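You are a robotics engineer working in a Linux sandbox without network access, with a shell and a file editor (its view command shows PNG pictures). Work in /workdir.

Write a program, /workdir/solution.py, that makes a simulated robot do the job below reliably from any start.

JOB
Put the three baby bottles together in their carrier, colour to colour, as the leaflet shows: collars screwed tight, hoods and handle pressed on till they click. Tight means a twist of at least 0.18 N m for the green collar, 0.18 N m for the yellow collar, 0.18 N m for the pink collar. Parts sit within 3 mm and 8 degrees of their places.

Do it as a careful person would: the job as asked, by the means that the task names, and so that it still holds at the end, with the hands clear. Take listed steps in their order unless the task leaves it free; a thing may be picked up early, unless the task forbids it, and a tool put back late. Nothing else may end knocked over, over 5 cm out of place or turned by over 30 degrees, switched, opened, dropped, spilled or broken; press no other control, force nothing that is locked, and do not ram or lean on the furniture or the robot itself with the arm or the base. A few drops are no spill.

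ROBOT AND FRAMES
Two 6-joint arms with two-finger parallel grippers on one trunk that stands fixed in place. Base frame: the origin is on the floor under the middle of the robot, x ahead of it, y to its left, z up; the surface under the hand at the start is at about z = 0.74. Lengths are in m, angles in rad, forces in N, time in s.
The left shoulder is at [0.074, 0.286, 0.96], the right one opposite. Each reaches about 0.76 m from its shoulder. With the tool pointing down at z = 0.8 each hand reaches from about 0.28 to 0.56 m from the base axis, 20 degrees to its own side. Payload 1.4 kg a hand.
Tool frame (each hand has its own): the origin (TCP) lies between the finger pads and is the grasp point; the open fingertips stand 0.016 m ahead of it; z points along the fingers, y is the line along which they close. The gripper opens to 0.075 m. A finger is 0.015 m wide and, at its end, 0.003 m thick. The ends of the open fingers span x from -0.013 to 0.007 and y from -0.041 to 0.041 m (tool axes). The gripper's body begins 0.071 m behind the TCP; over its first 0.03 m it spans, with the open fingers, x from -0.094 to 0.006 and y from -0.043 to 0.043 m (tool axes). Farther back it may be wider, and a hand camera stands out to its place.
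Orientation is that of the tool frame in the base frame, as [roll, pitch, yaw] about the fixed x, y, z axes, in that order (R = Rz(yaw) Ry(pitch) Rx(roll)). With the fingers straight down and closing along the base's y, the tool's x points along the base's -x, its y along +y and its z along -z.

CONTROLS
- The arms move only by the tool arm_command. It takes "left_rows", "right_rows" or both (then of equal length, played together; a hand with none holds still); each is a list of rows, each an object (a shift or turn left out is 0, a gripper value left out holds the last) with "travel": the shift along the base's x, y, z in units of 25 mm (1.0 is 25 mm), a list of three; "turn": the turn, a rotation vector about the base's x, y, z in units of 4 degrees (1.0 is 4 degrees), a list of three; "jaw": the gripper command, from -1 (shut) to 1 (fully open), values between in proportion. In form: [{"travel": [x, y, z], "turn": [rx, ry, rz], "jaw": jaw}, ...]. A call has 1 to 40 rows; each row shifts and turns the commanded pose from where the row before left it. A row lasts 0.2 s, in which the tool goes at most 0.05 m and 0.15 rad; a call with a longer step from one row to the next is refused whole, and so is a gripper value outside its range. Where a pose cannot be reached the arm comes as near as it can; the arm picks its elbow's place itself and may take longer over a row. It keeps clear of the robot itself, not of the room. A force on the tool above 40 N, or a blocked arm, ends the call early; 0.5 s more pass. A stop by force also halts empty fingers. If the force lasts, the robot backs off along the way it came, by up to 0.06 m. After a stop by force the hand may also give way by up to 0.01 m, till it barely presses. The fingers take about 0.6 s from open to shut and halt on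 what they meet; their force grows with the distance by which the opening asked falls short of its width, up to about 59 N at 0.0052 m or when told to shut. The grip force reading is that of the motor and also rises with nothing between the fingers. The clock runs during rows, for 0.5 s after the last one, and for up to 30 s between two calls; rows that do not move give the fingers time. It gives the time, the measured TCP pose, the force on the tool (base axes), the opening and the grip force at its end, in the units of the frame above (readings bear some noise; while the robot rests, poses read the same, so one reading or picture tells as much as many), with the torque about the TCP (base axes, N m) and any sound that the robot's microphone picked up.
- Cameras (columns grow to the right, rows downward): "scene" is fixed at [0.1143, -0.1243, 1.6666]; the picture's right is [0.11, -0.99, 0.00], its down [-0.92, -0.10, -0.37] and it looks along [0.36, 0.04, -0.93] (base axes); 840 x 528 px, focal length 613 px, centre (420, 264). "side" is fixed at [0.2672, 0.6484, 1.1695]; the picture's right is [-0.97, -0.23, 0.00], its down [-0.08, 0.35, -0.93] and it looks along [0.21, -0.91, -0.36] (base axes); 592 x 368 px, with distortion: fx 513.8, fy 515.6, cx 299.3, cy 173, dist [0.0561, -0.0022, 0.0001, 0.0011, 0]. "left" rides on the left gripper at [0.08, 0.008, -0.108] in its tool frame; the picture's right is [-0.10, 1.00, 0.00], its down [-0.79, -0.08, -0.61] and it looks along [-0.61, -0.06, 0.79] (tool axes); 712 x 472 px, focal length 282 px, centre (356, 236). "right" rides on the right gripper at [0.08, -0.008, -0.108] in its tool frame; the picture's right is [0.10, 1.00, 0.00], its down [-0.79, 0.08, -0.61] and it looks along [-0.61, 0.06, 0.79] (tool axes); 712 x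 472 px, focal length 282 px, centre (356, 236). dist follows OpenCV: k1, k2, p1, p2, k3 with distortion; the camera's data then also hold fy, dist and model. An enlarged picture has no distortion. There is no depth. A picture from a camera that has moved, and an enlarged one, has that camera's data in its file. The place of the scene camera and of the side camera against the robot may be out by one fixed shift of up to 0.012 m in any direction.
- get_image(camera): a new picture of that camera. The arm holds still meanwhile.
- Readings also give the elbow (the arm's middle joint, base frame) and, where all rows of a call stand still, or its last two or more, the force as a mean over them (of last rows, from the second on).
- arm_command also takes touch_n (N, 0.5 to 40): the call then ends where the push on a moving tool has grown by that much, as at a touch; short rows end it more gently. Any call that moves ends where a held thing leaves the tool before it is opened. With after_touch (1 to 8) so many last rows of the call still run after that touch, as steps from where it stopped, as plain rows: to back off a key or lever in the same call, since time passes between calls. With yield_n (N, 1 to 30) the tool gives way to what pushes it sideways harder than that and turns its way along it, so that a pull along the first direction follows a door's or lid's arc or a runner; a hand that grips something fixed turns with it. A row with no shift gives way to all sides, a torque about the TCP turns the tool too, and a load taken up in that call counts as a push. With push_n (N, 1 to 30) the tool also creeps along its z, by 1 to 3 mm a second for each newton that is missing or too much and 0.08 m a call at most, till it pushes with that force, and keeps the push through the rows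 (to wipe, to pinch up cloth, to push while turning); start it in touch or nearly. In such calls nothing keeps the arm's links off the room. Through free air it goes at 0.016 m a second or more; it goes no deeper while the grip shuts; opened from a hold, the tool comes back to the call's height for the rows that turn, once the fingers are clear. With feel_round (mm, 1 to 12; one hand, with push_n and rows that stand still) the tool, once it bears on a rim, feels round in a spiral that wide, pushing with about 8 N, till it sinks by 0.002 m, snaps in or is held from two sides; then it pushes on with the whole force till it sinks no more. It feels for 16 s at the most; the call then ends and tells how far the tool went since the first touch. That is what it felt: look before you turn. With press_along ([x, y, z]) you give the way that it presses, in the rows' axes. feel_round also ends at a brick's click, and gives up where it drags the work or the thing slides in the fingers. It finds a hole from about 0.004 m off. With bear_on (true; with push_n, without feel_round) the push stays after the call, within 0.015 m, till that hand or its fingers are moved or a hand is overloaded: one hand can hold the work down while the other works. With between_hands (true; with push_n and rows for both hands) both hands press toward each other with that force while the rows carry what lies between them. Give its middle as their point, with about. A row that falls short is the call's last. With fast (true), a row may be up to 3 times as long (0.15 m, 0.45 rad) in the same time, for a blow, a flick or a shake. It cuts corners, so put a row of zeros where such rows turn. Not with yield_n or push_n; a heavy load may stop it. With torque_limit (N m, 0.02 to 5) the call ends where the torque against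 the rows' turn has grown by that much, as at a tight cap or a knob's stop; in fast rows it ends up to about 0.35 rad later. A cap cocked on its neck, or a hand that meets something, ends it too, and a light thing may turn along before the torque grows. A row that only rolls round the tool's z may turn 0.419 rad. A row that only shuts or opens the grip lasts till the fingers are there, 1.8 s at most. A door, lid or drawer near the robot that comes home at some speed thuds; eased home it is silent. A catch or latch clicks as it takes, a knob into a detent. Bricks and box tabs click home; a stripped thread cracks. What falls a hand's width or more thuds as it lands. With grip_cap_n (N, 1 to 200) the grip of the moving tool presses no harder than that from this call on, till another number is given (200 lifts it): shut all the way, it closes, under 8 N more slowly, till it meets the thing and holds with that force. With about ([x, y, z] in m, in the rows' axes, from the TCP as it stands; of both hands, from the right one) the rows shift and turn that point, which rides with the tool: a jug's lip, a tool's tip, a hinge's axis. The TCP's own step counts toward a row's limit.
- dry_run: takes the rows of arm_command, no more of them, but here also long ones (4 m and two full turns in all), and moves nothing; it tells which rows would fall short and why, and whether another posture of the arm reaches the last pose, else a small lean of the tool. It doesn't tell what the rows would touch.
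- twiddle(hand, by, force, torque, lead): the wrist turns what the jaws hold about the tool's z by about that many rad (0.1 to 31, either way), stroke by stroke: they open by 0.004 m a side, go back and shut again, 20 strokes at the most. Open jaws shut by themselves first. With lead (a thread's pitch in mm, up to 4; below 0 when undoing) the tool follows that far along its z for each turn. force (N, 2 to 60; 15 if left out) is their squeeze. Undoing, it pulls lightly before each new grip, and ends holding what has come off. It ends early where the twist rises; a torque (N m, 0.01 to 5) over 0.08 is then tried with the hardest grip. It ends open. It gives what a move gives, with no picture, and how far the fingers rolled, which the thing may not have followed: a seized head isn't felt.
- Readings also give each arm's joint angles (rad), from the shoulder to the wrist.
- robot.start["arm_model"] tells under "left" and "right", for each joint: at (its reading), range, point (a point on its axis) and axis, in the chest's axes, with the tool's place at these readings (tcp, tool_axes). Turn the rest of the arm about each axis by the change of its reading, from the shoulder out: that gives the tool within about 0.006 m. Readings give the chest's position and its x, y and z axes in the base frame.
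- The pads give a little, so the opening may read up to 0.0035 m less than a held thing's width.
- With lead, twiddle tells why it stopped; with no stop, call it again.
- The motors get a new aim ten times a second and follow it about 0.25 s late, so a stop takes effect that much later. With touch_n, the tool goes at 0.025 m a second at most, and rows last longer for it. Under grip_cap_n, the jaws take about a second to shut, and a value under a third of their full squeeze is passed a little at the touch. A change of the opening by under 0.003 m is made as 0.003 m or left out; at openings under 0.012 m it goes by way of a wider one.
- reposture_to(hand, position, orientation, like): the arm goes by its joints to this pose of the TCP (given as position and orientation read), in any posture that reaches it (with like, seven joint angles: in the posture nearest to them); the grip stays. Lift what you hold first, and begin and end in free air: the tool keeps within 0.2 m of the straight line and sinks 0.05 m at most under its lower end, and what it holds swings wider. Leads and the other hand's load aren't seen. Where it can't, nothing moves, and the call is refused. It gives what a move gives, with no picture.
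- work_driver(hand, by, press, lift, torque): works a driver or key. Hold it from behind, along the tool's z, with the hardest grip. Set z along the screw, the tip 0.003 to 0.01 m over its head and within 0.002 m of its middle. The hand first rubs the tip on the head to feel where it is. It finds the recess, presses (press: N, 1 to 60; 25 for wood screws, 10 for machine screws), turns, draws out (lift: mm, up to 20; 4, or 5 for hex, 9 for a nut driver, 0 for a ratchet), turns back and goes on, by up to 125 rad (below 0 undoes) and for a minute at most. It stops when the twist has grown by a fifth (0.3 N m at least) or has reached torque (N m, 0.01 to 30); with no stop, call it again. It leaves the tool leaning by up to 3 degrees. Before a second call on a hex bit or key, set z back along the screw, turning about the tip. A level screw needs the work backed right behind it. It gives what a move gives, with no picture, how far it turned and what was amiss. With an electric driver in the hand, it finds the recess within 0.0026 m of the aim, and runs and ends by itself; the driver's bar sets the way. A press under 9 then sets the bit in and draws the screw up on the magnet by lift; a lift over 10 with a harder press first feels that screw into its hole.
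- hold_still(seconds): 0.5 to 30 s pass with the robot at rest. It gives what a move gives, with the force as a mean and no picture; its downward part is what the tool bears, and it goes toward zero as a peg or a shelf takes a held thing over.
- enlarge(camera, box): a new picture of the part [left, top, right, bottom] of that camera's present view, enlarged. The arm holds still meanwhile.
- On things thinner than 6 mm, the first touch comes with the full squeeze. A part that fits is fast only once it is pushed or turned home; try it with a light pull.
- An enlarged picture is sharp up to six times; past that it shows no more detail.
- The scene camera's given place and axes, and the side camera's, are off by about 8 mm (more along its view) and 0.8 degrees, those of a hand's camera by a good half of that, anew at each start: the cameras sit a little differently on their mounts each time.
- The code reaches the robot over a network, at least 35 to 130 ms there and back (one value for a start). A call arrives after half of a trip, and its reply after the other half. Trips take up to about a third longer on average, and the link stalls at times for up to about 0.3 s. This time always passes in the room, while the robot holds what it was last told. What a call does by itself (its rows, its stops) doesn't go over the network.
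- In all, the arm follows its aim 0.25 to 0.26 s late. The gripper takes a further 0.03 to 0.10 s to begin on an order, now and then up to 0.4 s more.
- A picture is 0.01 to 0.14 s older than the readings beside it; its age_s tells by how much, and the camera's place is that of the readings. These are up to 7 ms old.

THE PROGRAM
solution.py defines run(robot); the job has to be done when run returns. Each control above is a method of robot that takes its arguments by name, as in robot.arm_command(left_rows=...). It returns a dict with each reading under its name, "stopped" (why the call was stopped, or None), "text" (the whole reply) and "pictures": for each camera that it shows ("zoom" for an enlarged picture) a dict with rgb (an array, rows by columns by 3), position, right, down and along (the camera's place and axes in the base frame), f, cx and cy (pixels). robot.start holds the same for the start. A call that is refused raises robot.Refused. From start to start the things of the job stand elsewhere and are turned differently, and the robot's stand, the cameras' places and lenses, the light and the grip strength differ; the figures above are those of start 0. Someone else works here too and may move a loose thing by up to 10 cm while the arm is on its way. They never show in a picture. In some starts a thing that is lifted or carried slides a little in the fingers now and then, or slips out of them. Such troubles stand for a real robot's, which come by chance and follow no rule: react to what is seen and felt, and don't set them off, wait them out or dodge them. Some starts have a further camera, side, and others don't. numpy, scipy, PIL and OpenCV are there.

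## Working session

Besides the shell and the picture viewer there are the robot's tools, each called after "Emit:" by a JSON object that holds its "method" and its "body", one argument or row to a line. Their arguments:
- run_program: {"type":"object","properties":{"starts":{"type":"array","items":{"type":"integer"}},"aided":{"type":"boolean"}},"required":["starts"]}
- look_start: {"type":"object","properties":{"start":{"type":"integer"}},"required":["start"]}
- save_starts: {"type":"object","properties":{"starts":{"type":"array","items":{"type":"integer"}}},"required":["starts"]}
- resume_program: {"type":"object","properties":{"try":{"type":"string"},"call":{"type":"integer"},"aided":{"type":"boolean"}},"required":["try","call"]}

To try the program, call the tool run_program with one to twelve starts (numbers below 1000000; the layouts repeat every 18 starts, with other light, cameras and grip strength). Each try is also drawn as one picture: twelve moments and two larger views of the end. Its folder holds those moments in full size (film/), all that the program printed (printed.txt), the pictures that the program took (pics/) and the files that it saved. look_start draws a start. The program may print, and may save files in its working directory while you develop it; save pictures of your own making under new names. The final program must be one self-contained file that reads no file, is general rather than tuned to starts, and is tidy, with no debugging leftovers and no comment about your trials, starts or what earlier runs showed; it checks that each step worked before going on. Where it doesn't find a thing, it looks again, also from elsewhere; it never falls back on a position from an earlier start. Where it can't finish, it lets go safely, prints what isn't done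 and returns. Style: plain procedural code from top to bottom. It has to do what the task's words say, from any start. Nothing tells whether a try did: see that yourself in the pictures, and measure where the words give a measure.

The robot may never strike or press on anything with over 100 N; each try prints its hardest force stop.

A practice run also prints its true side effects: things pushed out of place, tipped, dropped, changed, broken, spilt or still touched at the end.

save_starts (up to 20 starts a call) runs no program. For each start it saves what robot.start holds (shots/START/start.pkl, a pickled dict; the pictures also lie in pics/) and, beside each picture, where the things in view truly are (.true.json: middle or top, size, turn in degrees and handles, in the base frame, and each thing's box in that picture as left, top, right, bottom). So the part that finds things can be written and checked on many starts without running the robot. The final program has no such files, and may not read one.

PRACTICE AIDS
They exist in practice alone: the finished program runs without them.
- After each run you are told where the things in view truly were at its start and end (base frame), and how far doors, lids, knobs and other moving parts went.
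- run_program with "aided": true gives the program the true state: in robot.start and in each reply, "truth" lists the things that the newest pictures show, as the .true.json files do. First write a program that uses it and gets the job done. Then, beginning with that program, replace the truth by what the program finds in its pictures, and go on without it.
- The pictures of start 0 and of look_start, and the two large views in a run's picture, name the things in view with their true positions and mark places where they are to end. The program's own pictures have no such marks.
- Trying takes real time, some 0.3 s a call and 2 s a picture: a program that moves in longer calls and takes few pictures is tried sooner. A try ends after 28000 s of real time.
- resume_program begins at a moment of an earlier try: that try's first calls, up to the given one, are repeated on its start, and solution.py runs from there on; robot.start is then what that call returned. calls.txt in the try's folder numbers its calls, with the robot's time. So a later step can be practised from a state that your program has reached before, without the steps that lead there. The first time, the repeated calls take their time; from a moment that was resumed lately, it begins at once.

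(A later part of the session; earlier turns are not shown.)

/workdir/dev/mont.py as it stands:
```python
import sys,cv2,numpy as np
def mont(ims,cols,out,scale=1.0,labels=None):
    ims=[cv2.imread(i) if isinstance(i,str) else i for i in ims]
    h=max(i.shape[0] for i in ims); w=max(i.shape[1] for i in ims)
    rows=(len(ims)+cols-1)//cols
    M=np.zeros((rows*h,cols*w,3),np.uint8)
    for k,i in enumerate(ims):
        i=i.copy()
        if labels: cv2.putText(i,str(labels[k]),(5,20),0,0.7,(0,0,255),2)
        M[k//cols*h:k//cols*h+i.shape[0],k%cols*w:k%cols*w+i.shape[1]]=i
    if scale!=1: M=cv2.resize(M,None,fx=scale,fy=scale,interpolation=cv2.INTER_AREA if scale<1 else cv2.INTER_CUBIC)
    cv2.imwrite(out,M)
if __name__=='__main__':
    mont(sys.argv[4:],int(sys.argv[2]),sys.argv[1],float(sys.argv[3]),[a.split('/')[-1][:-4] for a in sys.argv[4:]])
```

View /workdir/view/sc0.png

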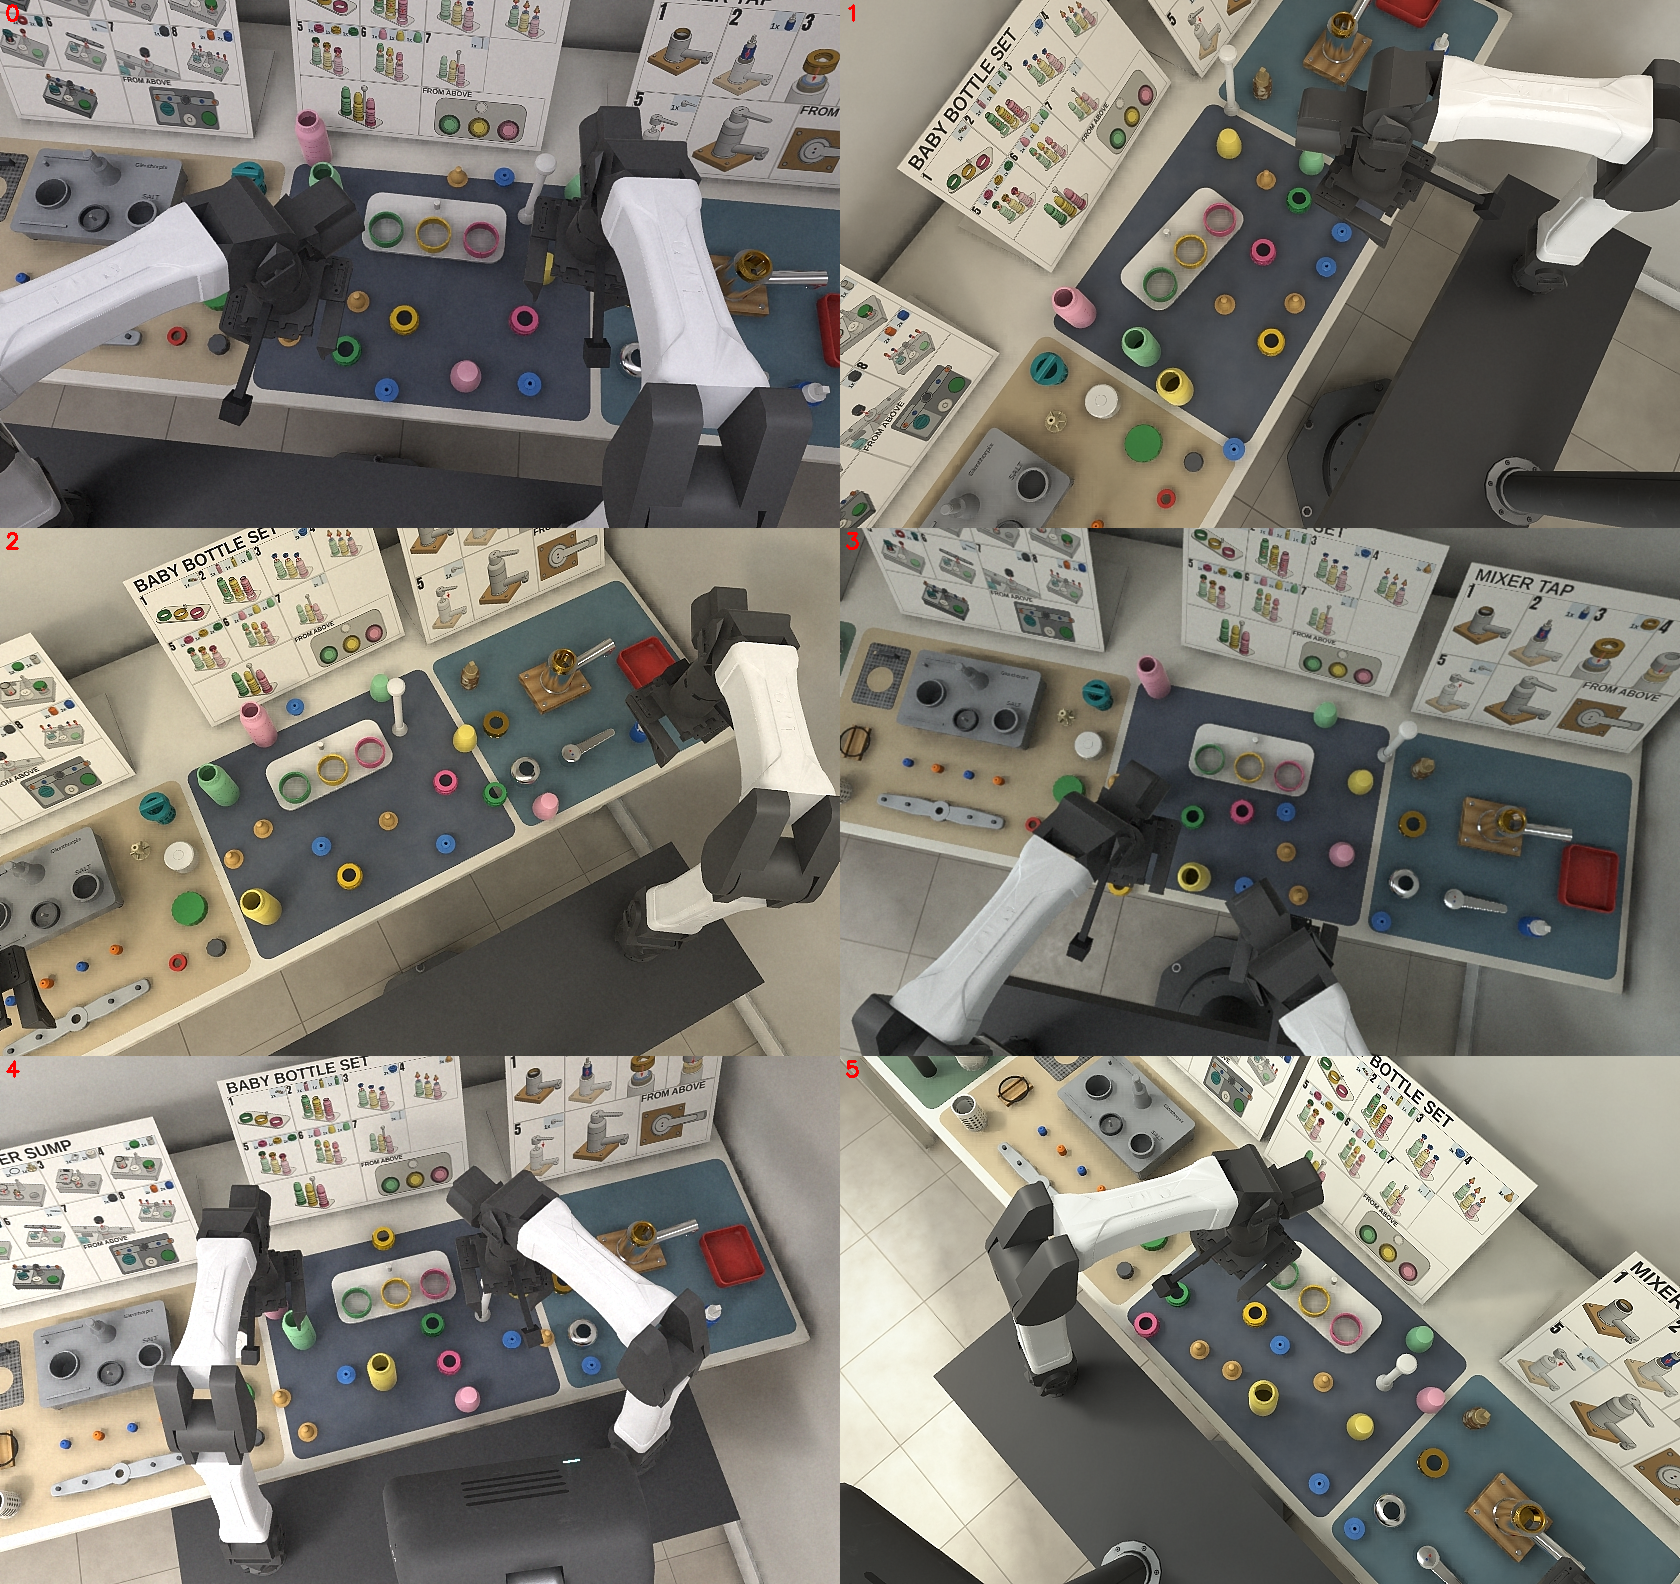

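View /workdir/view/sc1.png

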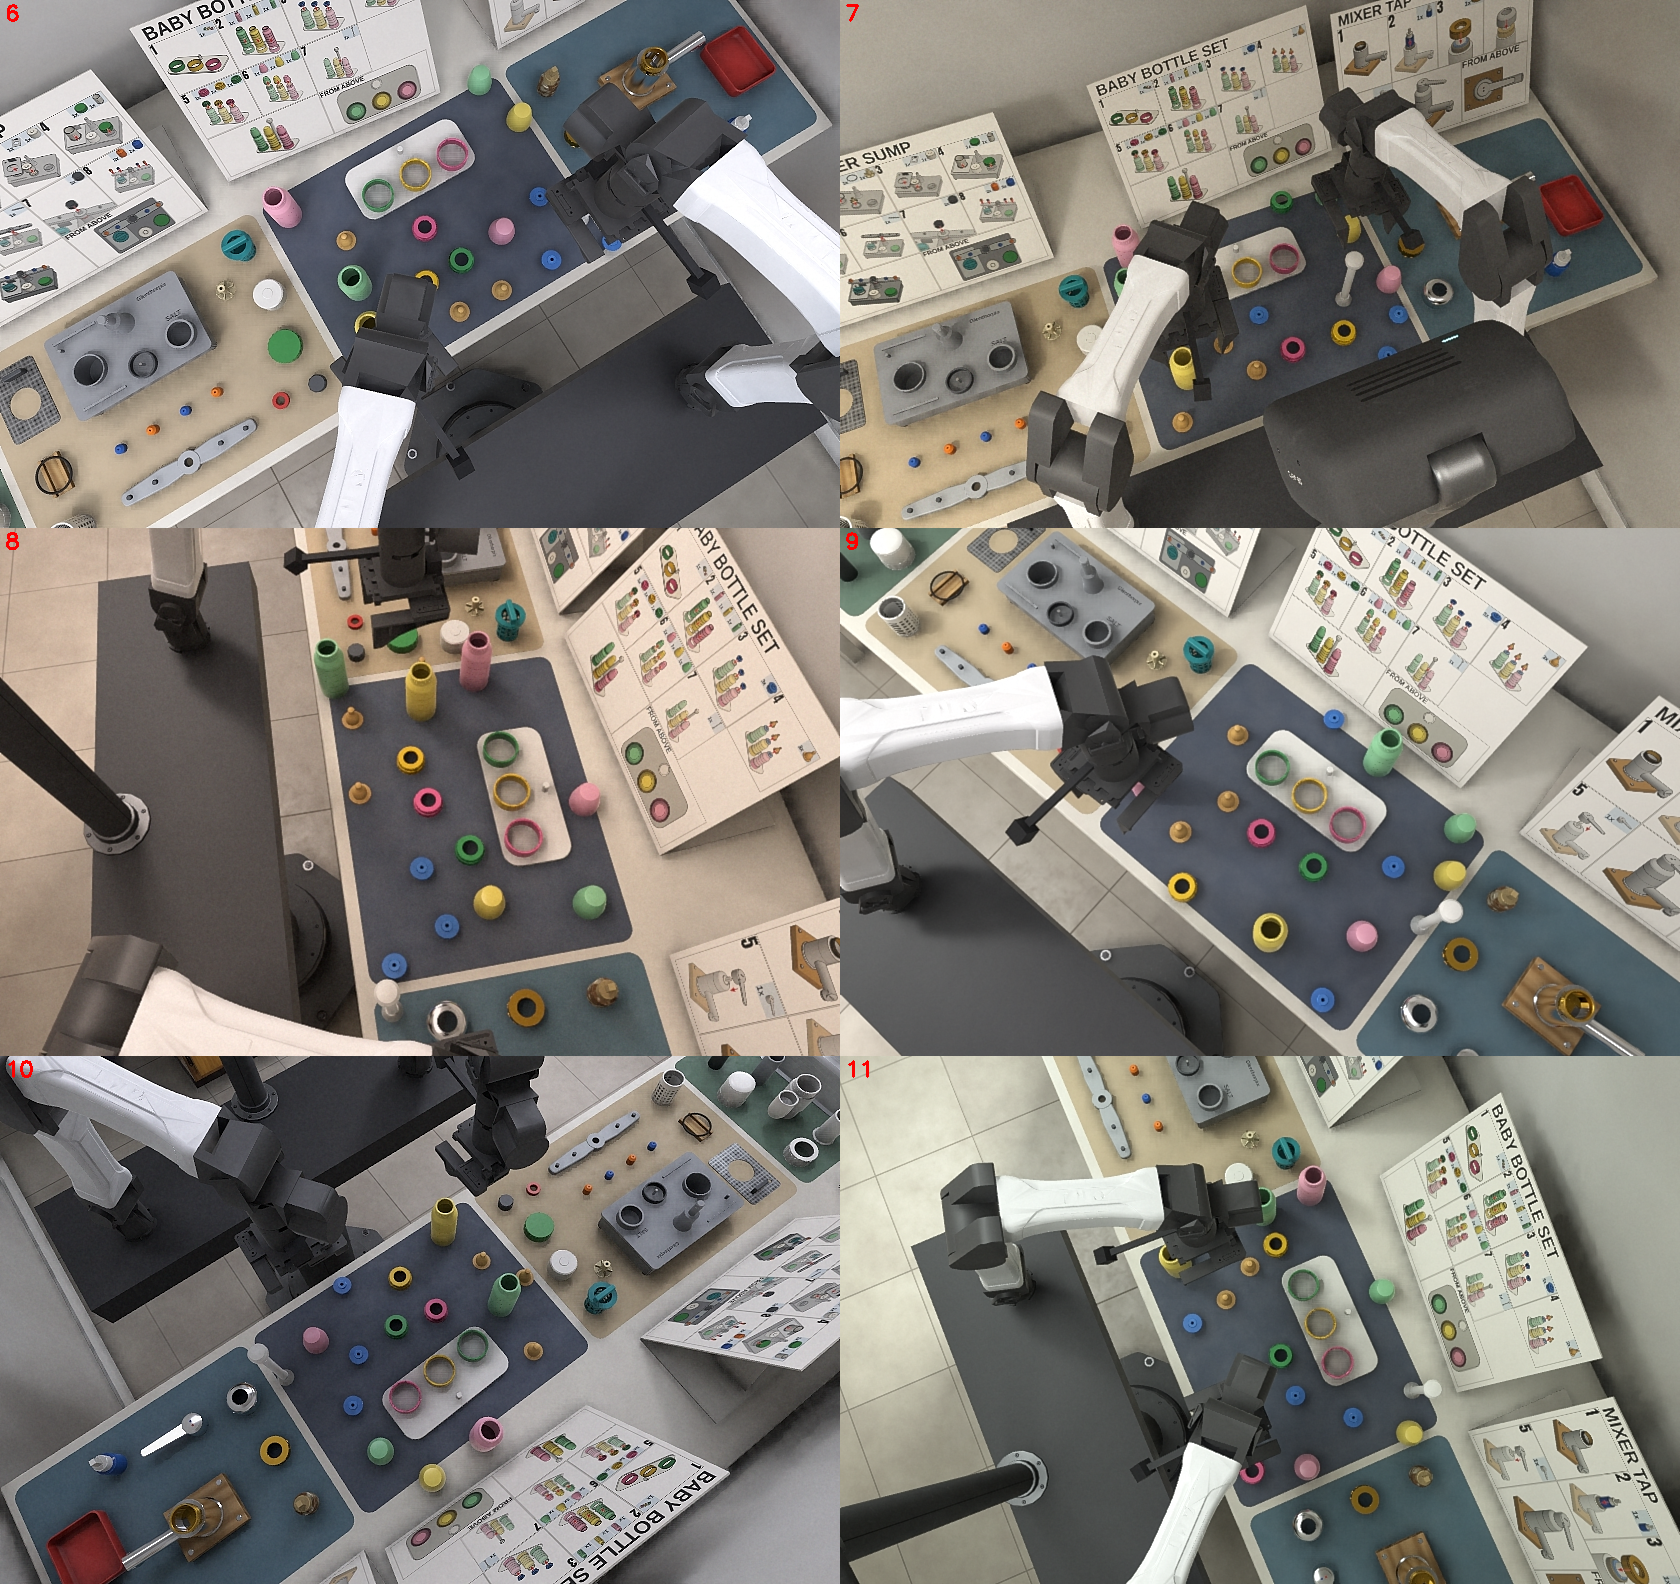

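View /workdir/view/sc2.png

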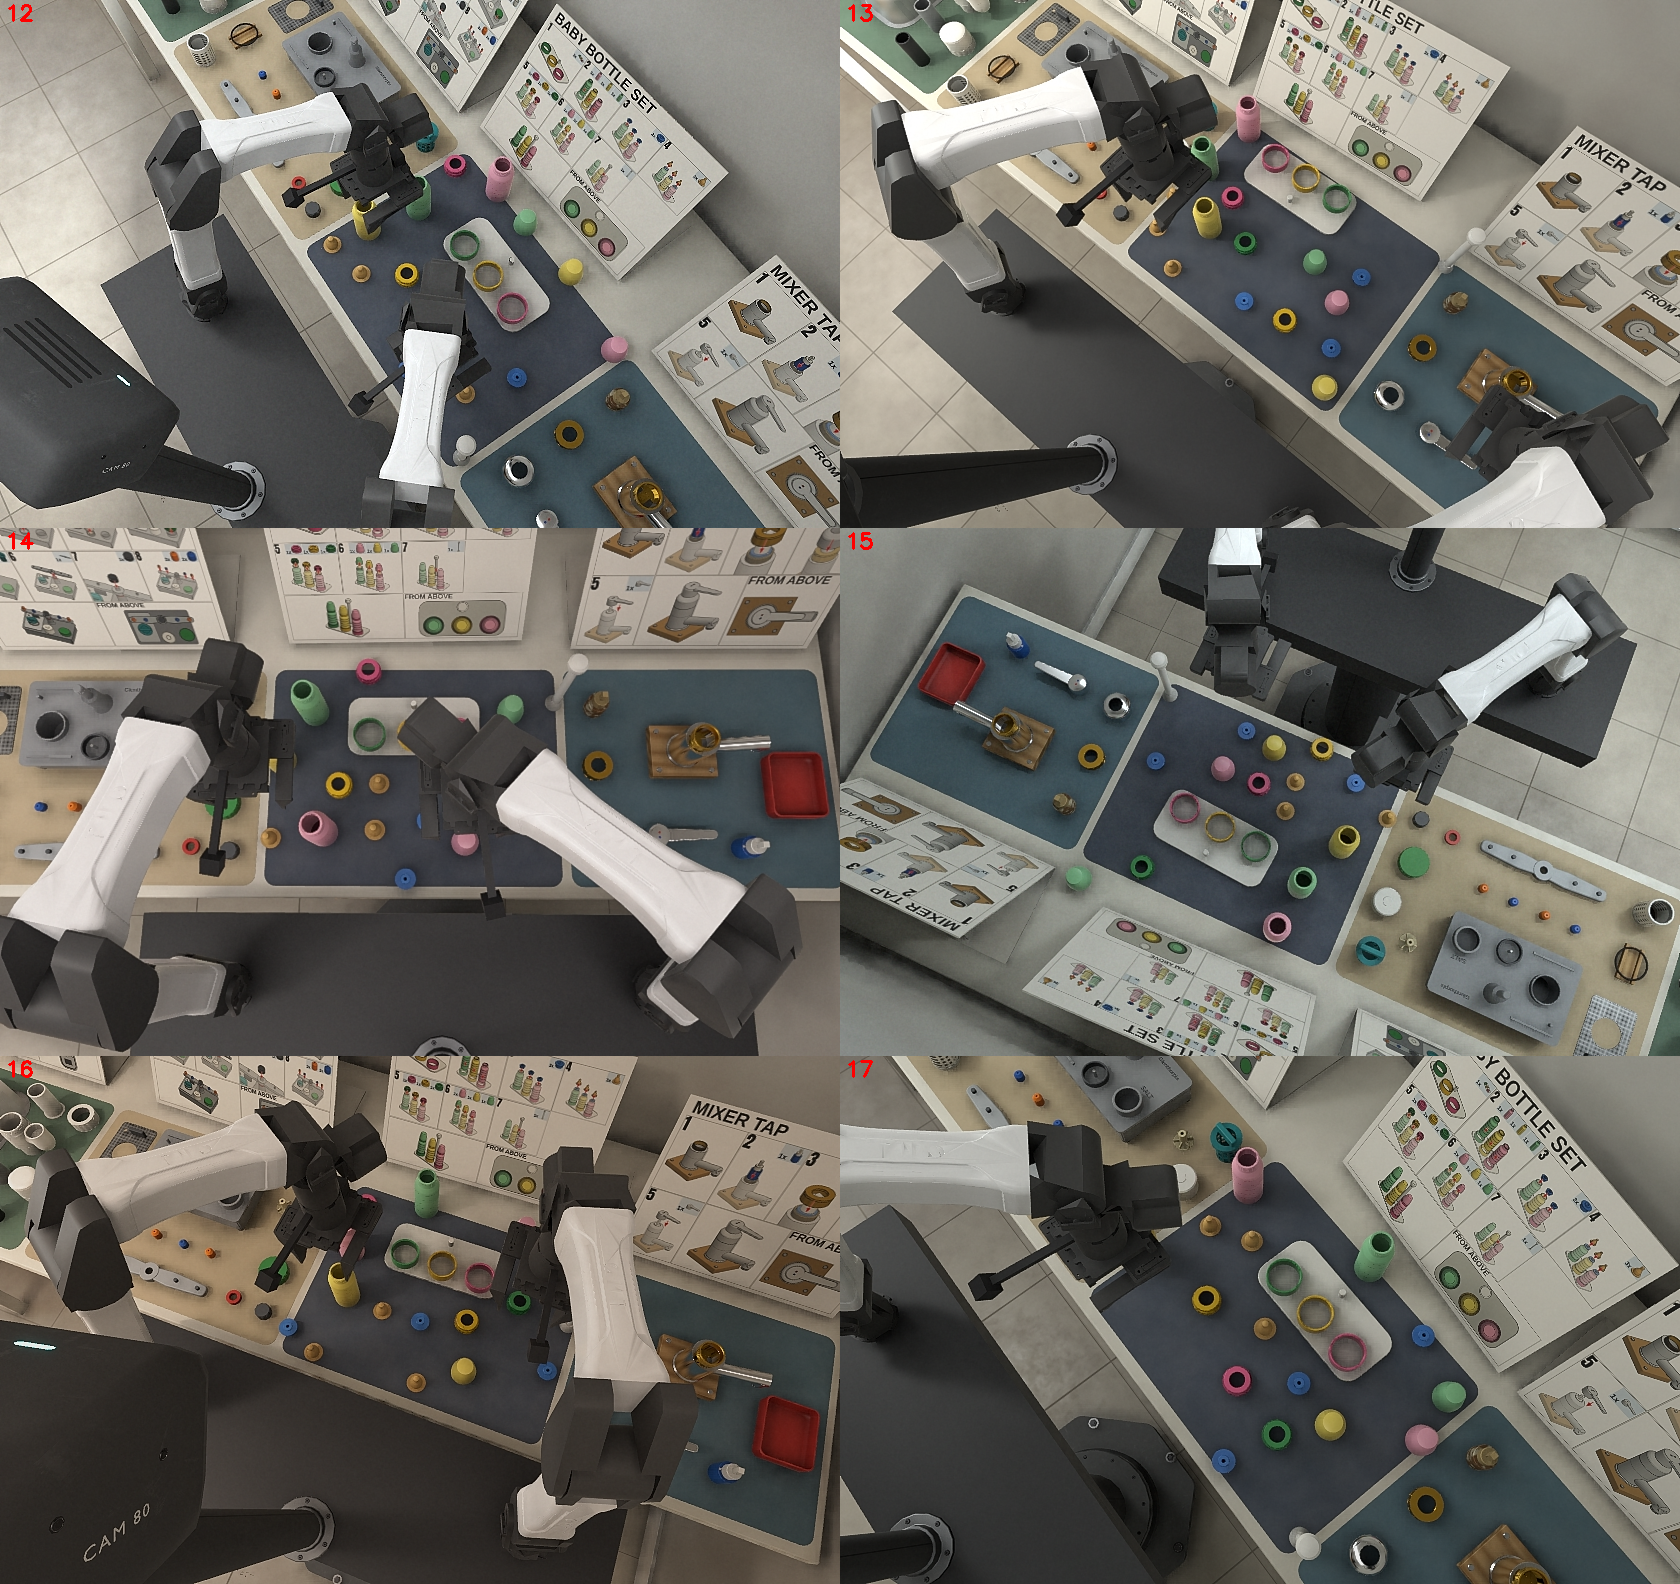

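```bash
cd /workdir; python3 -c "
import json,glob,numpy as np
from collections import defaultdict
for s in range(18):
    T={}
    for f in glob.glob(f'shots/{s}/pics/*.true.json'):
        for t in json.load(open(f))['things']:
            T[(t['name'],tuple(t['centre']))]=t
    print(s,len(T),' | '.join(f\"{''.join(w[0] for w in k[0].split())} {k[1][0]:.2f},{k[1][1]:.2f}\"+(f\" yaw{t['yaw']} z{t['foot_top_z']}\" if 'carrier' in k[0] else '') for k,t in sorted(T.items())))
print({k[0]:t['size'] for k,t in T.items()})
"
cat > solution.py <<'E'
import numpy as np, cv2
def run(robot):
    def z(cam,box):
        r=robot.enlarge(camera=cam,box=box); p=r['pictures']['zoom']
        print(box,p['rgb'].shape,{k:v for k,v in p.items() if k!='rgb'})
    z('scene',[115,0,410,200])
    z('scene',[125,20,265,130])
    z('scene',[230,0,380,100])
    z('scene',[150,80,300,190])
    z('scene',[270,60,410,150])
    z('scene',[260,180,400,290])
    z('scene',[350,140,490,230])
    z('scene',[290,270,430,370])
    z('scene',[200,260,340,410])
    robot.get_image(camera='side')
    print(robot.start['text'])
E
```

```text
0 16 bc 0.54,-0.10 yaw-91.0 z[0.74, 0.767] | bt 0.34,0.10 | bt 0.40,0.00 | bt 0.64,-0.13 | gbb 0.56,0.07 | gc 0.32,0.01 | gh 0.63,-0.33 | pbb 0.66,0.11 | pc 0.40,-0.25 | ph 0.30,-0.17 | vi 0.27,-0.06 | vi 0.30,-0.26 | vi 0.64,-0.21 | ybb 0.42,0.12 | yc 0.38,-0.07 | yh 0.48,-0.28
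1 16 bc 0.57,-0.08 yaw-99.0 z[0.74, 0.767] | bt 0.36,-0.10 | bt 0.46,-0.04 | bt 0.52,-0.27 | gbb 0.52,0.10 | gc 0.45,-0.26 | gh 0.46,-0.34 | pbb 0.65,0.10 | pc 0.45,-0.15 | ph 0.36,-0.35 | vi 0.32,0.15 | vi 0.34,-0.18 | vi 0.35,-0.25 | ybb 0.44,0.12 | yc 0.36,-0.02 | yh 0.61,-0.29
2 16 bc 0.58,-0.01 yaw-90.0 z[0.74, 0.767] | bt 0.43,-0.05 | bt 0.49,0.22 | bt 0.52,0.15 | gbb 0.61,0.19 | gc 0.39,-0.25 | gh 0.68,-0.16 | pbb 0.69,0.08 | pc 0.45,-0.18 | ph 0.33,-0.32 | vi 0.34,-0.12 | vi 0.44,0.07 | vi 0.72,0.01 | ybb 0.38,0.20 | yc 0.37,0.05 | yh 0.51,-0.25
3 16 bc 0.62,0.05 yaw-91.0 z[0.74, 0.767] | bt 0.39,-0.09 | bt 0.46,-0.05 | bt 0.53,0.29 | gbb 0.51,0.23 | gc 0.49,0.13 | gh 0.74,-0.08 | pbb 0.73,0.26 | pc 0.52,0.04 | ph 0.48,-0.15 | vi 0.38,-0.24 | vi 0.39,0.01 | vi 0.54,-0.04 | ybb 0.39,0.10 | yc 0.35,0.23 | yh 0.62,-0.16
4 16 bc 0.48,-0.01 yaw-90.0 z[0.74, 0.767] | bt 0.25,0.21 | bt 0.31,-0.25 | bt 0.32,0.25 | gbb 0.43,0.18 | gc 0.39,-0.06 | gh 0.52,-0.23 | pbb 0.50,0.22 | pc 0.31,-0.07 | ph 0.23,-0.08 | vi 0.24,-0.32 | vi 0.32,-0.19 | vi 0.33,0.12 | ybb 0.31,0.06 | yc 0.58,-0.01 | yh 0.42,-0.24
5 16 bc 0.49,0.12 yaw-88.0 z[0.74, 0.767] | bt 0.26,0.20 | bt 0.28,0.13 | bt 0.38,0.01 | gbb 0.42,0.30 | gc 0.30,0.30 | gh 0.55,-0.06 | pbb 0.53,0.32 | pc 0.22,0.30 | ph 0.49,-0.15 | vi 0.24,-0.20 | vi 0.25,-0.11 | vi 0.37,0.10 | ybb 0.28,0.05 | yc 0.38,0.18 | yh 0.37,-0.09
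6 16 bc 0.61,-0.12 yaw-91.0 z[0.74, 0.767] | bt 0.34,-0.15 | bt 0.34,-0.07 | bt 0.55,0.04 | gbb 0.47,0.06 | gc 0.42,-0.11 | gh 0.69,-0.32 | pbb 0.65,0.11 | pc 0.50,-0.09 | ph 0.43,-0.20 | vi 0.31,-0.36 | vi 0.34,-0.25 | vi 0.45,-0.29 | ybb 0.39,0.08 | yc 0.42,-0.04 | yh 0.59,-0.34
7 16 bc 0.48,-0.05 yaw-88.0 z[0.74, 0.767] | bt 0.24,0.15 | bt 0.28,-0.01 | bt 0.35,0.03 | gbb 0.49,0.16 | gc 0.59,-0.17 | gh 0.57,-0.26 | pbb 0.57,0.14 | pc 0.29,-0.08 | ph 0.36,-0.30 | vi 0.22,-0.23 | vi 0.29,-0.28 | vi 0.38,-0.05 | ybb 0.32,0.11 | yc 0.29,-0.18 | yh 0.48,-0.27
8 16 bc 0.53,-0.01 yaw-90.0 z[0.74, 0.767] | bt 0.28,0.04 | bt 0.29,0.18 | bt 0.42,0.25 | gbb 0.27,0.24 | gc 0.43,-0.08 | gh 0.59,-0.19 | pbb 0.50,0.22 | pc 0.38,0.01 | ph 0.62,-0.04 | vi 0.29,-0.23 | vi 0.35,-0.10 | vi 0.38,-0.19 | ybb 0.40,0.18 | yc 0.37,0.08 | yh 0.44,-0.17
9 16 bc 0.58,-0.04 yaw-89.0 z[0.74, 0.767] | bt 0.38,0.08 | bt 0.47,0.06 | bt 0.57,0.12 | gbb 0.68,-0.09 | gc 0.47,-0.12 | gh 0.67,-0.26 | pbb 0.41,0.17 | pc 0.46,-0.02 | ph 0.44,-0.24 | vi 0.33,-0.25 | vi 0.55,-0.21 | vi 0.69,0.01 | ybb 0.35,-0.13 | yc 0.32,0.02 | yh 0.60,-0.29
10 16 bc 0.58,-0.01 yaw-88.0 z[0.74, 0.767] | bt 0.43,0.19 | bt 0.51,0.23 | bt 0.63,0.15 | gbb 0.53,0.16 | gc 0.45,-0.03 | gh 0.62,-0.17 | pbb 0.70,-0.02 | pc 0.47,0.05 | ph 0.38,-0.16 | vi 0.32,-0.06 | vi 0.45,-0.11 | vi 0.52,-0.17 | ybb 0.34,0.16 | yc 0.37,0.04 | yh 0.70,-0.13
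11 16 bc 0.53,0.04 yaw-90.0 z[0.74, 0.767] | bt 0.32,-0.00 | bt 0.38,0.15 | bt 0.44,0.19 | gbb 0.50,0.28 | gc 0.42,0.02 | gh 0.64,0.06 | pbb 0.59,0.28 | pc 0.30,-0.15 | ph 0.39,-0.18 | vi 0.30,0.14 | vi 0.42,-0.06 | vi 0.50,-0.13 | ybb 0.32,0.25 | yc 0.50,0.21 | yh 0.58,-0.20
12 16 bc 0.53,0.10 yaw-90.0 z[0.74, 0.767] | bt 0.31,0.32 | bt 0.32,0.24 | bt 0.35,-0.06 | gbb 0.49,0.29 | gc 0.38,0.01 | gh 0.64,0.14 | pbb 0.64,0.23 | pc 0.60,0.33 | ph 0.62,-0.15 | vi 0.29,0.03 | vi 0.37,0.11 | vi 0.44,-0.09 | ybb 0.38,0.31 | yc 0.39,0.19 | yh 0.65,0.01
13 16 bc 0.58,0.06 yaw92.0 z[0.74, 0.767] | bt 0.29,0.15 | bt 0.34,0.23 | bt 0.41,0.24 | gbb 0.49,0.23 | gc 0.42,0.07 | gh 0.47,-0.07 | pbb 0.62,0.22 | pc 0.48,0.15 | ph 0.43,-0.15 | vi 0.33,-0.01 | vi 0.35,-0.19 | vi 0.50,-0.15 | ybb 0.40,0.14 | yc 0.34,-0.09 | yh 0.29,-0.22
14 16 bc 0.48,0.04 yaw-90.0 z[0.74, 0.767] | bt 0.28,0.29 | bt 0.30,0.11 | bt 0.38,0.10 | gbb 0.51,0.22 | gc 0.37,-0.06 | gh 0.51,-0.12 | pbb 0.29,0.20 | pc 0.58,0.13 | ph 0.28,-0.04 | vi 0.22,0.06 | vi 0.31,0.02 | vi 0.41,-0.16 | ybb 0.42,0.27 | yc 0.38,0.17 | yh 0.31,-0.17
15 16 bc 0.55,-0.14 yaw-94.0 z[0.74, 0.767] | bt 0.39,0.14 | bt 0.39,-0.04 | bt 0.45,-0.04 | gbb 0.57,0.04 | gc 0.66,-0.24 | gh 0.73,-0.34 | pbb 0.66,0.04 | pc 0.43,-0.10 | ph 0.43,-0.18 | vi 0.34,-0.17 | vi 0.35,0.06 | vi 0.47,-0.30 | ybb 0.47,0.09 | yc 0.31,-0.02 | yh 0.35,-0.11
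16 16 bc 0.49,-0.03 yaw-89.0 z[0.74, 0.767] | bt 0.23,0.13 | bt 0.24,-0.07 | bt 0.34,0.04 | gbb 0.58,0.04 | gc 0.45,-0.19 | gh 0.56,-0.30 | pbb 0.44,0.15 | pc 0.55,0.16 | ph 0.60,-0.16 | vi 0.25,0.19 | vi 0.34,-0.28 | vi 0.35,-0.03 | ybb 0.35,0.12 | yc 0.38,-0.11 | yh 0.29,-0.14
17 16 bc 0.58,-0.06 yaw-90.0 z[0.74, 0.767] | bt 0.49,-0.02 | bt 0.53,0.17 | bt 0.56,0.10 | gbb 0.68,-0.05 | gc 0.40,-0.16 | gh 0.64,-0.28 | pbb 0.61,0.18 | pc 0.41,-0.06 | ph 0.57,-0.30 | vi 0.32,-0.14 | vi 0.48,-0.12 | vi 0.67,-0.18 | ybb 0.42,0.19 | yc 0.45,0.07 | yh 0.47,-0.20
{'bottle carrier': [0.23, 0.105, 0.027], 'green baby bottle': [0.048, 0.048, 0.112], 'vent insert': [0.034, 0.033, 0.017], 'bottle teat': [0.034, 0.033, 0.036], 'yellow baby bottle': [0.048, 0.048, 0.112], 'pink baby bottle': [0.048, 0.048, 0.112], 'green collar': [0.045, 0.045, 0.018], 'green hood': [0.045, 0.045, 0.045], 'yellow collar': [0.045, 0.045, 0.018], 'yellow hood': [0.045, 0.045, 0.045], 'pink collar': [0.045, 0.045, 0.018], 'pink hood': [0.045, 0.045, 0.045]}
```

Emit:
{"method": "run_program", "body": {
  "starts": [2],
  "aided": true
}}

```text
start 2: the program ran to its end; ended at 1 s after 10 calls; force stops 0; side effects: none; picture: runs/002_start2/film.png
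truly, at the start (base frame, m): bottle carrier middle [0.583, -0.005, 0.753], turned -90.0 degrees; green baby bottle middle [0.615, 0.189, 0.796], turned 56.0 degrees; vent insert middle [0.717, 0.006, 0.749], turned 16.0 degrees; bottle teat middle [0.495, 0.222, 0.758], turned 109.0 degrees; yellow baby bottle middle [0.382, 0.203, 0.796], turned 130.0 degrees; vent insert middle [0.442, 0.073, 0.749], turned 161.0 degrees; bottle teat middle [0.523, 0.154, 0.758], turned -112.0 degrees; pink baby bottle middle [0.692, 0.081, 0.796], turned -176.0 degrees; vent insert middle [0.345, -0.125, 0.749], turned 114.0 degrees; bottle teat middle [0.433, -0.054, 0.758], turned 159.0 degrees; green collar middle [0.389, -0.25, 0.749], turned -95.0 degrees; green hood middle [0.677, -0.158, 0.763], turned 12.0 degrees; yellow collar middle [0.372, 0.051, 0.749], turned -24.0 degrees; yellow hood middle [0.509, -0.253, 0.763], turned 165.0 degrees; pink collar middle [0.45, -0.18, 0.749], turned 172.0 degrees; pink hood middle [0.325, -0.32, 0.763], turned 106.0 degrees
truly, at the end (base frame, m): bottle carrier middle [0.583, -0.005, 0.753], turned -90.0 degrees; green baby bottle middle [0.615, 0.189, 0.796], turned 56.0 degrees; vent insert middle [0.717, 0.006, 0.749], turned 16.0 degrees; bottle teat middle [0.495, 0.222, 0.758], turned 109.0 degrees; yellow baby bottle middle [0.382, 0.203, 0.796], turned 130.0 degrees; vent insert middle [0.442, 0.073, 0.749], turned 161.0 degrees; bottle teat middle [0.523, 0.154, 0.758], turned -112.0 degrees; pink baby bottle middle [0.692, 0.081, 0.796], turned -176.0 degrees; vent insert middle [0.345, -0.125, 0.749], turned 114.0 degrees; bottle teat middle [0.433, -0.054, 0.758], turned 159.0 degrees; green collar middle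 [0.389, -0.25, 0.749], turned -95.0 degrees; green hood middle [0.677, -0.158, 0.763], turned 12.0 degrees; yellow collar middle [0.372, 0.051, 0.749], turned -24.0 degrees; yellow hood middle [0.509, -0.253, 0.763], turned 165.0 degrees; pink collar middle [0.45, -0.18, 0.749], turned 172.0 degrees; pink hood middle [0.325, -0.32, 0.763], turned 106.0 degrees
.8939,  0.    ]), 'down': array([-0.8456,  0.424 , -0.3245]), 'along': array([ 0.2901, -0.1454, -0.9459]), 'f': 3258.9, 'cx': 1027.2, 'cy': 1393.9, 'age_s': 0.064}
[150, 80, 300, 190] (528, 840, 3) {'position': array([0.1207, 0.0246, 1.8233]), 'right': array([-0.4482, -0.8939,  0.    ]), 'down': array([-0.8456,  0.424 , -0.3245]), 'along': array([ 0.2901, -0.1454, -0.9459]), 'f': 2962.6, 'cx': 1356.0, 'cy': 883.2, 'age_s': 0.051}
[270, 60, 410, 150] (528, 840, 3) {'position': array([0.1207, 0.0246, 1.8233]), 'right': array([-0.4482, -0.8939,  0.    ]), 'down': array([-0.8456,  0.424 , -0.3245]), 'along': array([ 0.2901, -0.1454, -0.9459]), 'f': 3621.0, 'cx': 889.3, 'cy': 1196.8, 'age_s': 0.104}
[260, 180, 400, 290] (528, 840, 3) {'position': array([0.1207, 0.0246, 1.8233]), 'right': array([-0.4482, -0.8939,  0.    ]), 'down': array([-0.8456,  0.424 , -0.3245]), 'along': array([ 0.2901, -0.1454, -0.9459]), 'f': 2962.6, 'cx': 852.0, 'cy': 403.2, 'age_s': 0.081}
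[350, 140, 490, 230] (528, 840, 3) {'position': array([0.1207, 0.0246, 1.8233]), 'right': array([-0.4482, -0.8939,  0.    ]), 'down': array([-0.8456,  0.424 , -0.3245]), 'along': array([ 0.2901, -0.1454, -0.9459]), 'f': 3621.0, 'cx': 420.0, 'cy': 727.5, 'age_s': 0.068}
[290, 270, 430, 370] (528, 840, 3) {'position': array([0.1207, 0.0246, 1.8233]), 'right': array([-0.4482, -0.8939,  0.    ]), 'down': array([-0.8456,  0.424 , -0.3245]), 'along': array([ 0.2901, -0.1454, -0.9459]), 'f': 3258.9, 'cx': 736.8, 'cy': -31.7, 'age_s': 0.055}
[200, 260, 340, 410] (528, 840, 3) {'position': array([0.1207, 0.0246, 1.8233]), 'right': array([-0.4482, -0.8939,  0.    ]), 'down': array([-0.8456,  0.424 , -0.3245]), 'along': array([ 0.2901, -0.1454, -0.9459]), 'f': 2172.6, 'cx': 948.0, 'cy': 14.1, 'age_s': 0.098}
t: 0.0
left_position: [0.3241, 0.5276, 0.9565]
left_orientation: [3.117, 0.008, -3.138]
left_ft_force: [-0.2, -0.1, -0.2]
left_moment: [0.05, -0.02, -0.01]
left_width: 0.075
left_gripper_force: 0.0
left_joint angles: [-0.63, 0.414, 0.0, 1.415, 1.292, 1.585, -0.627]
left_elbow: [0.162, 0.3739, 1.202]
right_position: [0.2642, -0.459, 0.9935]
right_orientation: [-3.128, -0.002, 3.135]
right_ft_force: [-0.2, -0.5, 0.2]
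right_moment: [-0.02, -0.02, -0.03]
right_width: 0.075
right_gripper_force: 0.0
right_joint angles: [-0.564, 0.08, 0.0, 1.688, 1.367, 1.585, -0.557]
right_elbow: [0.0952, -0.322, 1.223]
chest position: [0.0002, 0.0001, 0.9602]
chest axes: [[1.0, 0.0004, 0.0], [-0.0004, 1.0, 0.0], [0.0, 0.0, 1.0]]
```

```bash
cd /workdir; ls runs runs/002_start2 runs/002_start2/pics; cat runs/002_start2/calls.txt; P=runs/002_start2/pics; python3 dev/mont.py view/a.png 2 1 $(ls $P/*zoom.png | sed -n 2,5p);  python3 dev/mont.py view/b.png 2 1 $(ls $P/*zoom.png | sed -n 6,9p)
```

```text
runs:
002_start2

runs/002_start2:
calls.txt
film
film.png
pics
printed.txt
solution.py

runs/002_start2/pics:
000_left.json
000_left.png
000_right.json
000_right.png
000_scene.json
000_scene.png
000_side.json
000_side.png
001_zoom.json
001_zoom.png
002_zoom.json
002_zoom.png
003_zoom.json
003_zoom.png
004_zoom.json
004_zoom.png
005_zoom.json
005_zoom.png
006_zoom.json
006_zoom.png
007_zoom.json
007_zoom.png
008_zoom.json
008_zoom.png
009_zoom.json
009_zoom.png
010_side.json
010_side.png
1 0.1 s enlarge
2 0.2 s enlarge
3 0.3 s enlarge
4 0.4 s enlarge
5 0.6 s enlarge
6 0.7 s enlarge
7 0.8 s enlarge
8 0.9 s enlarge
9 1.0 s enlarge
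10 1.1 s get_image
```

View /workdir/view/a.png

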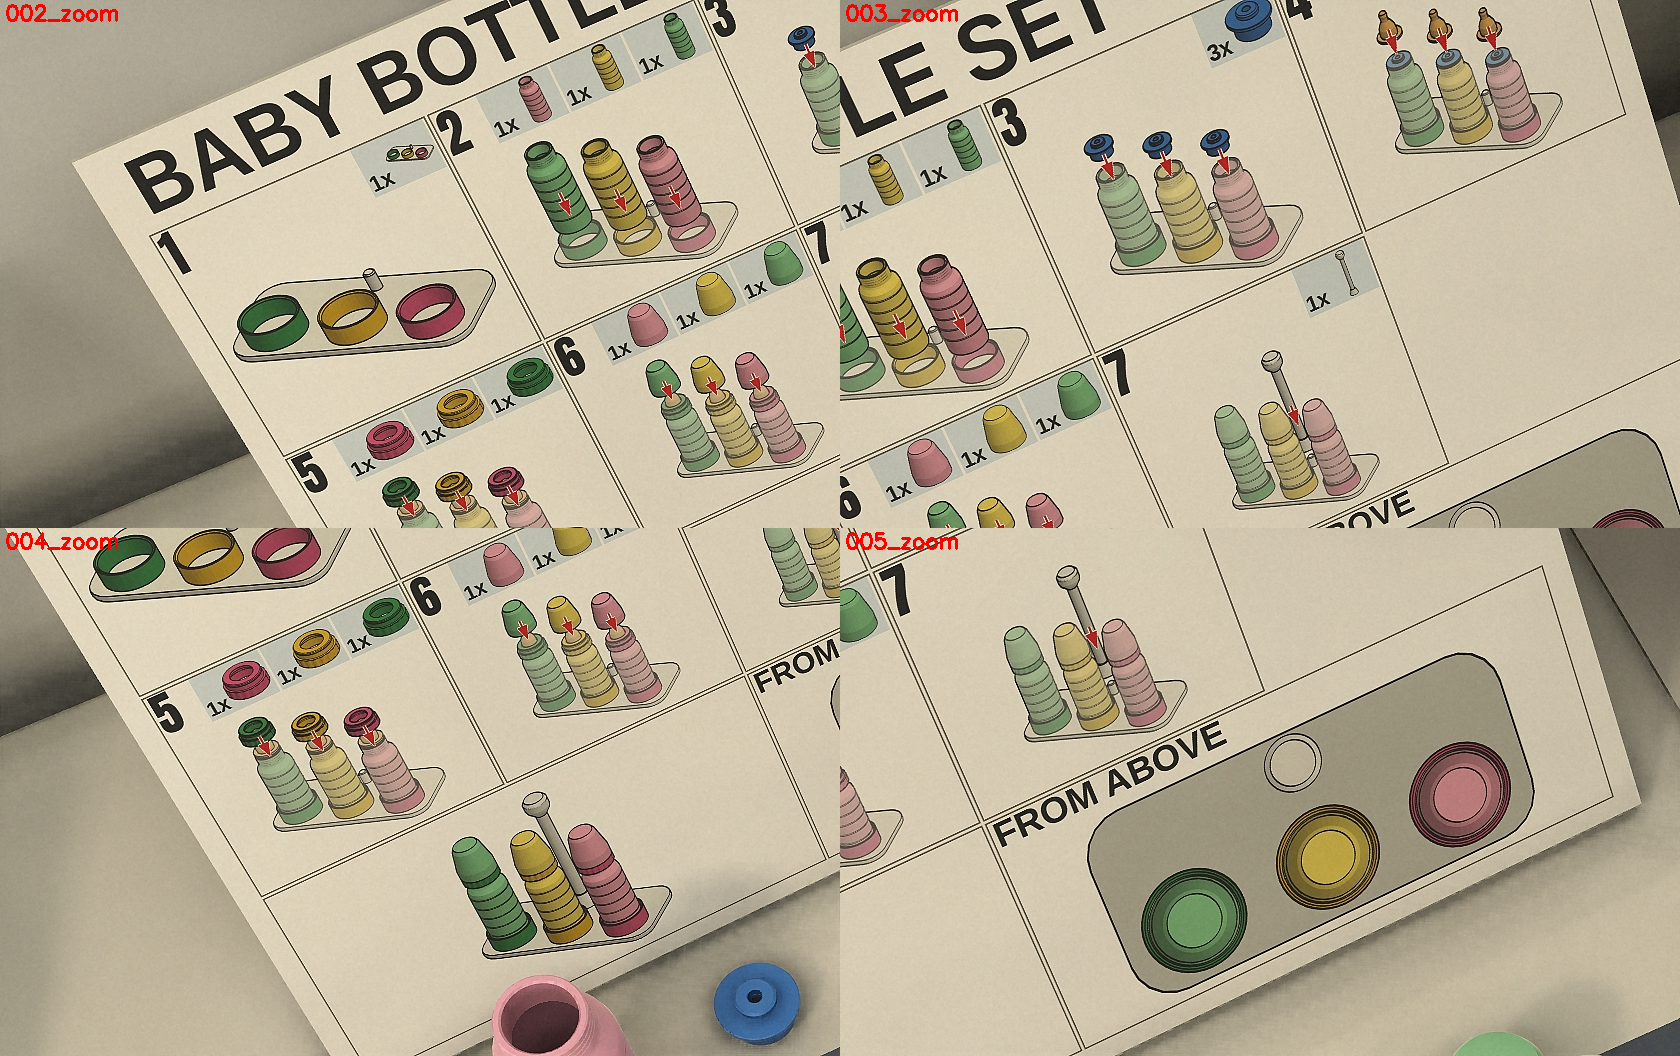

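View /workdir/view/b.png

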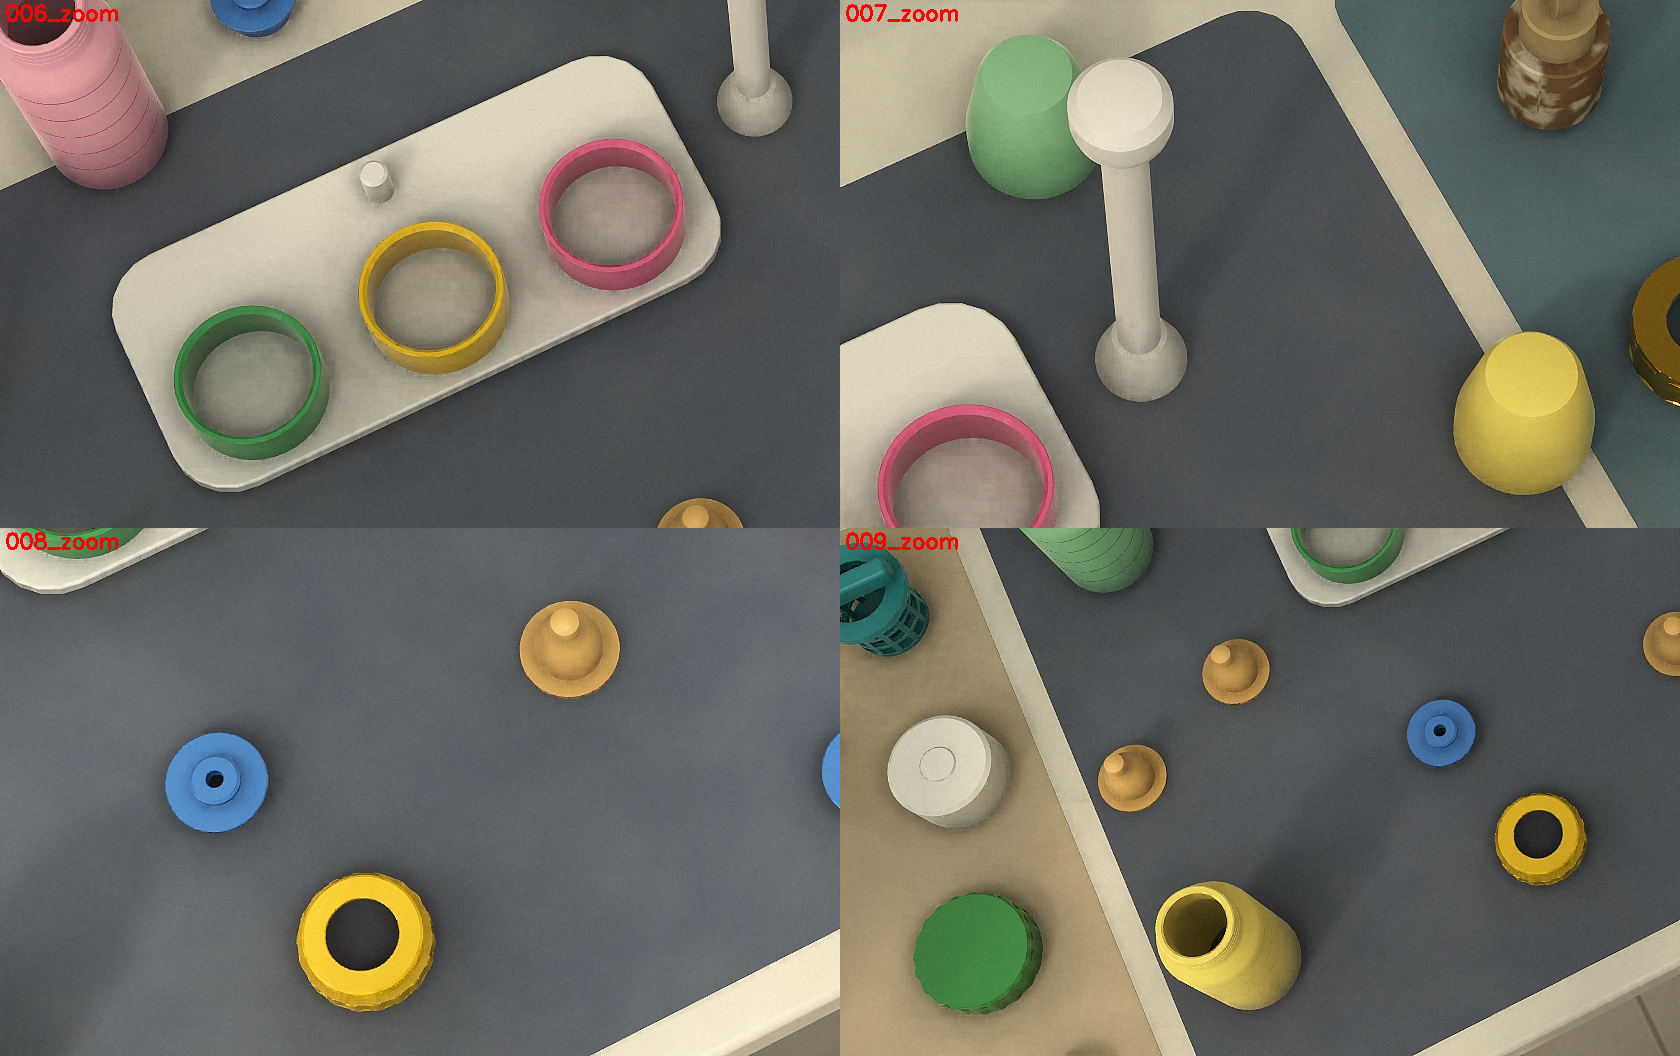

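View /workdir/runs/002_start2/film.png

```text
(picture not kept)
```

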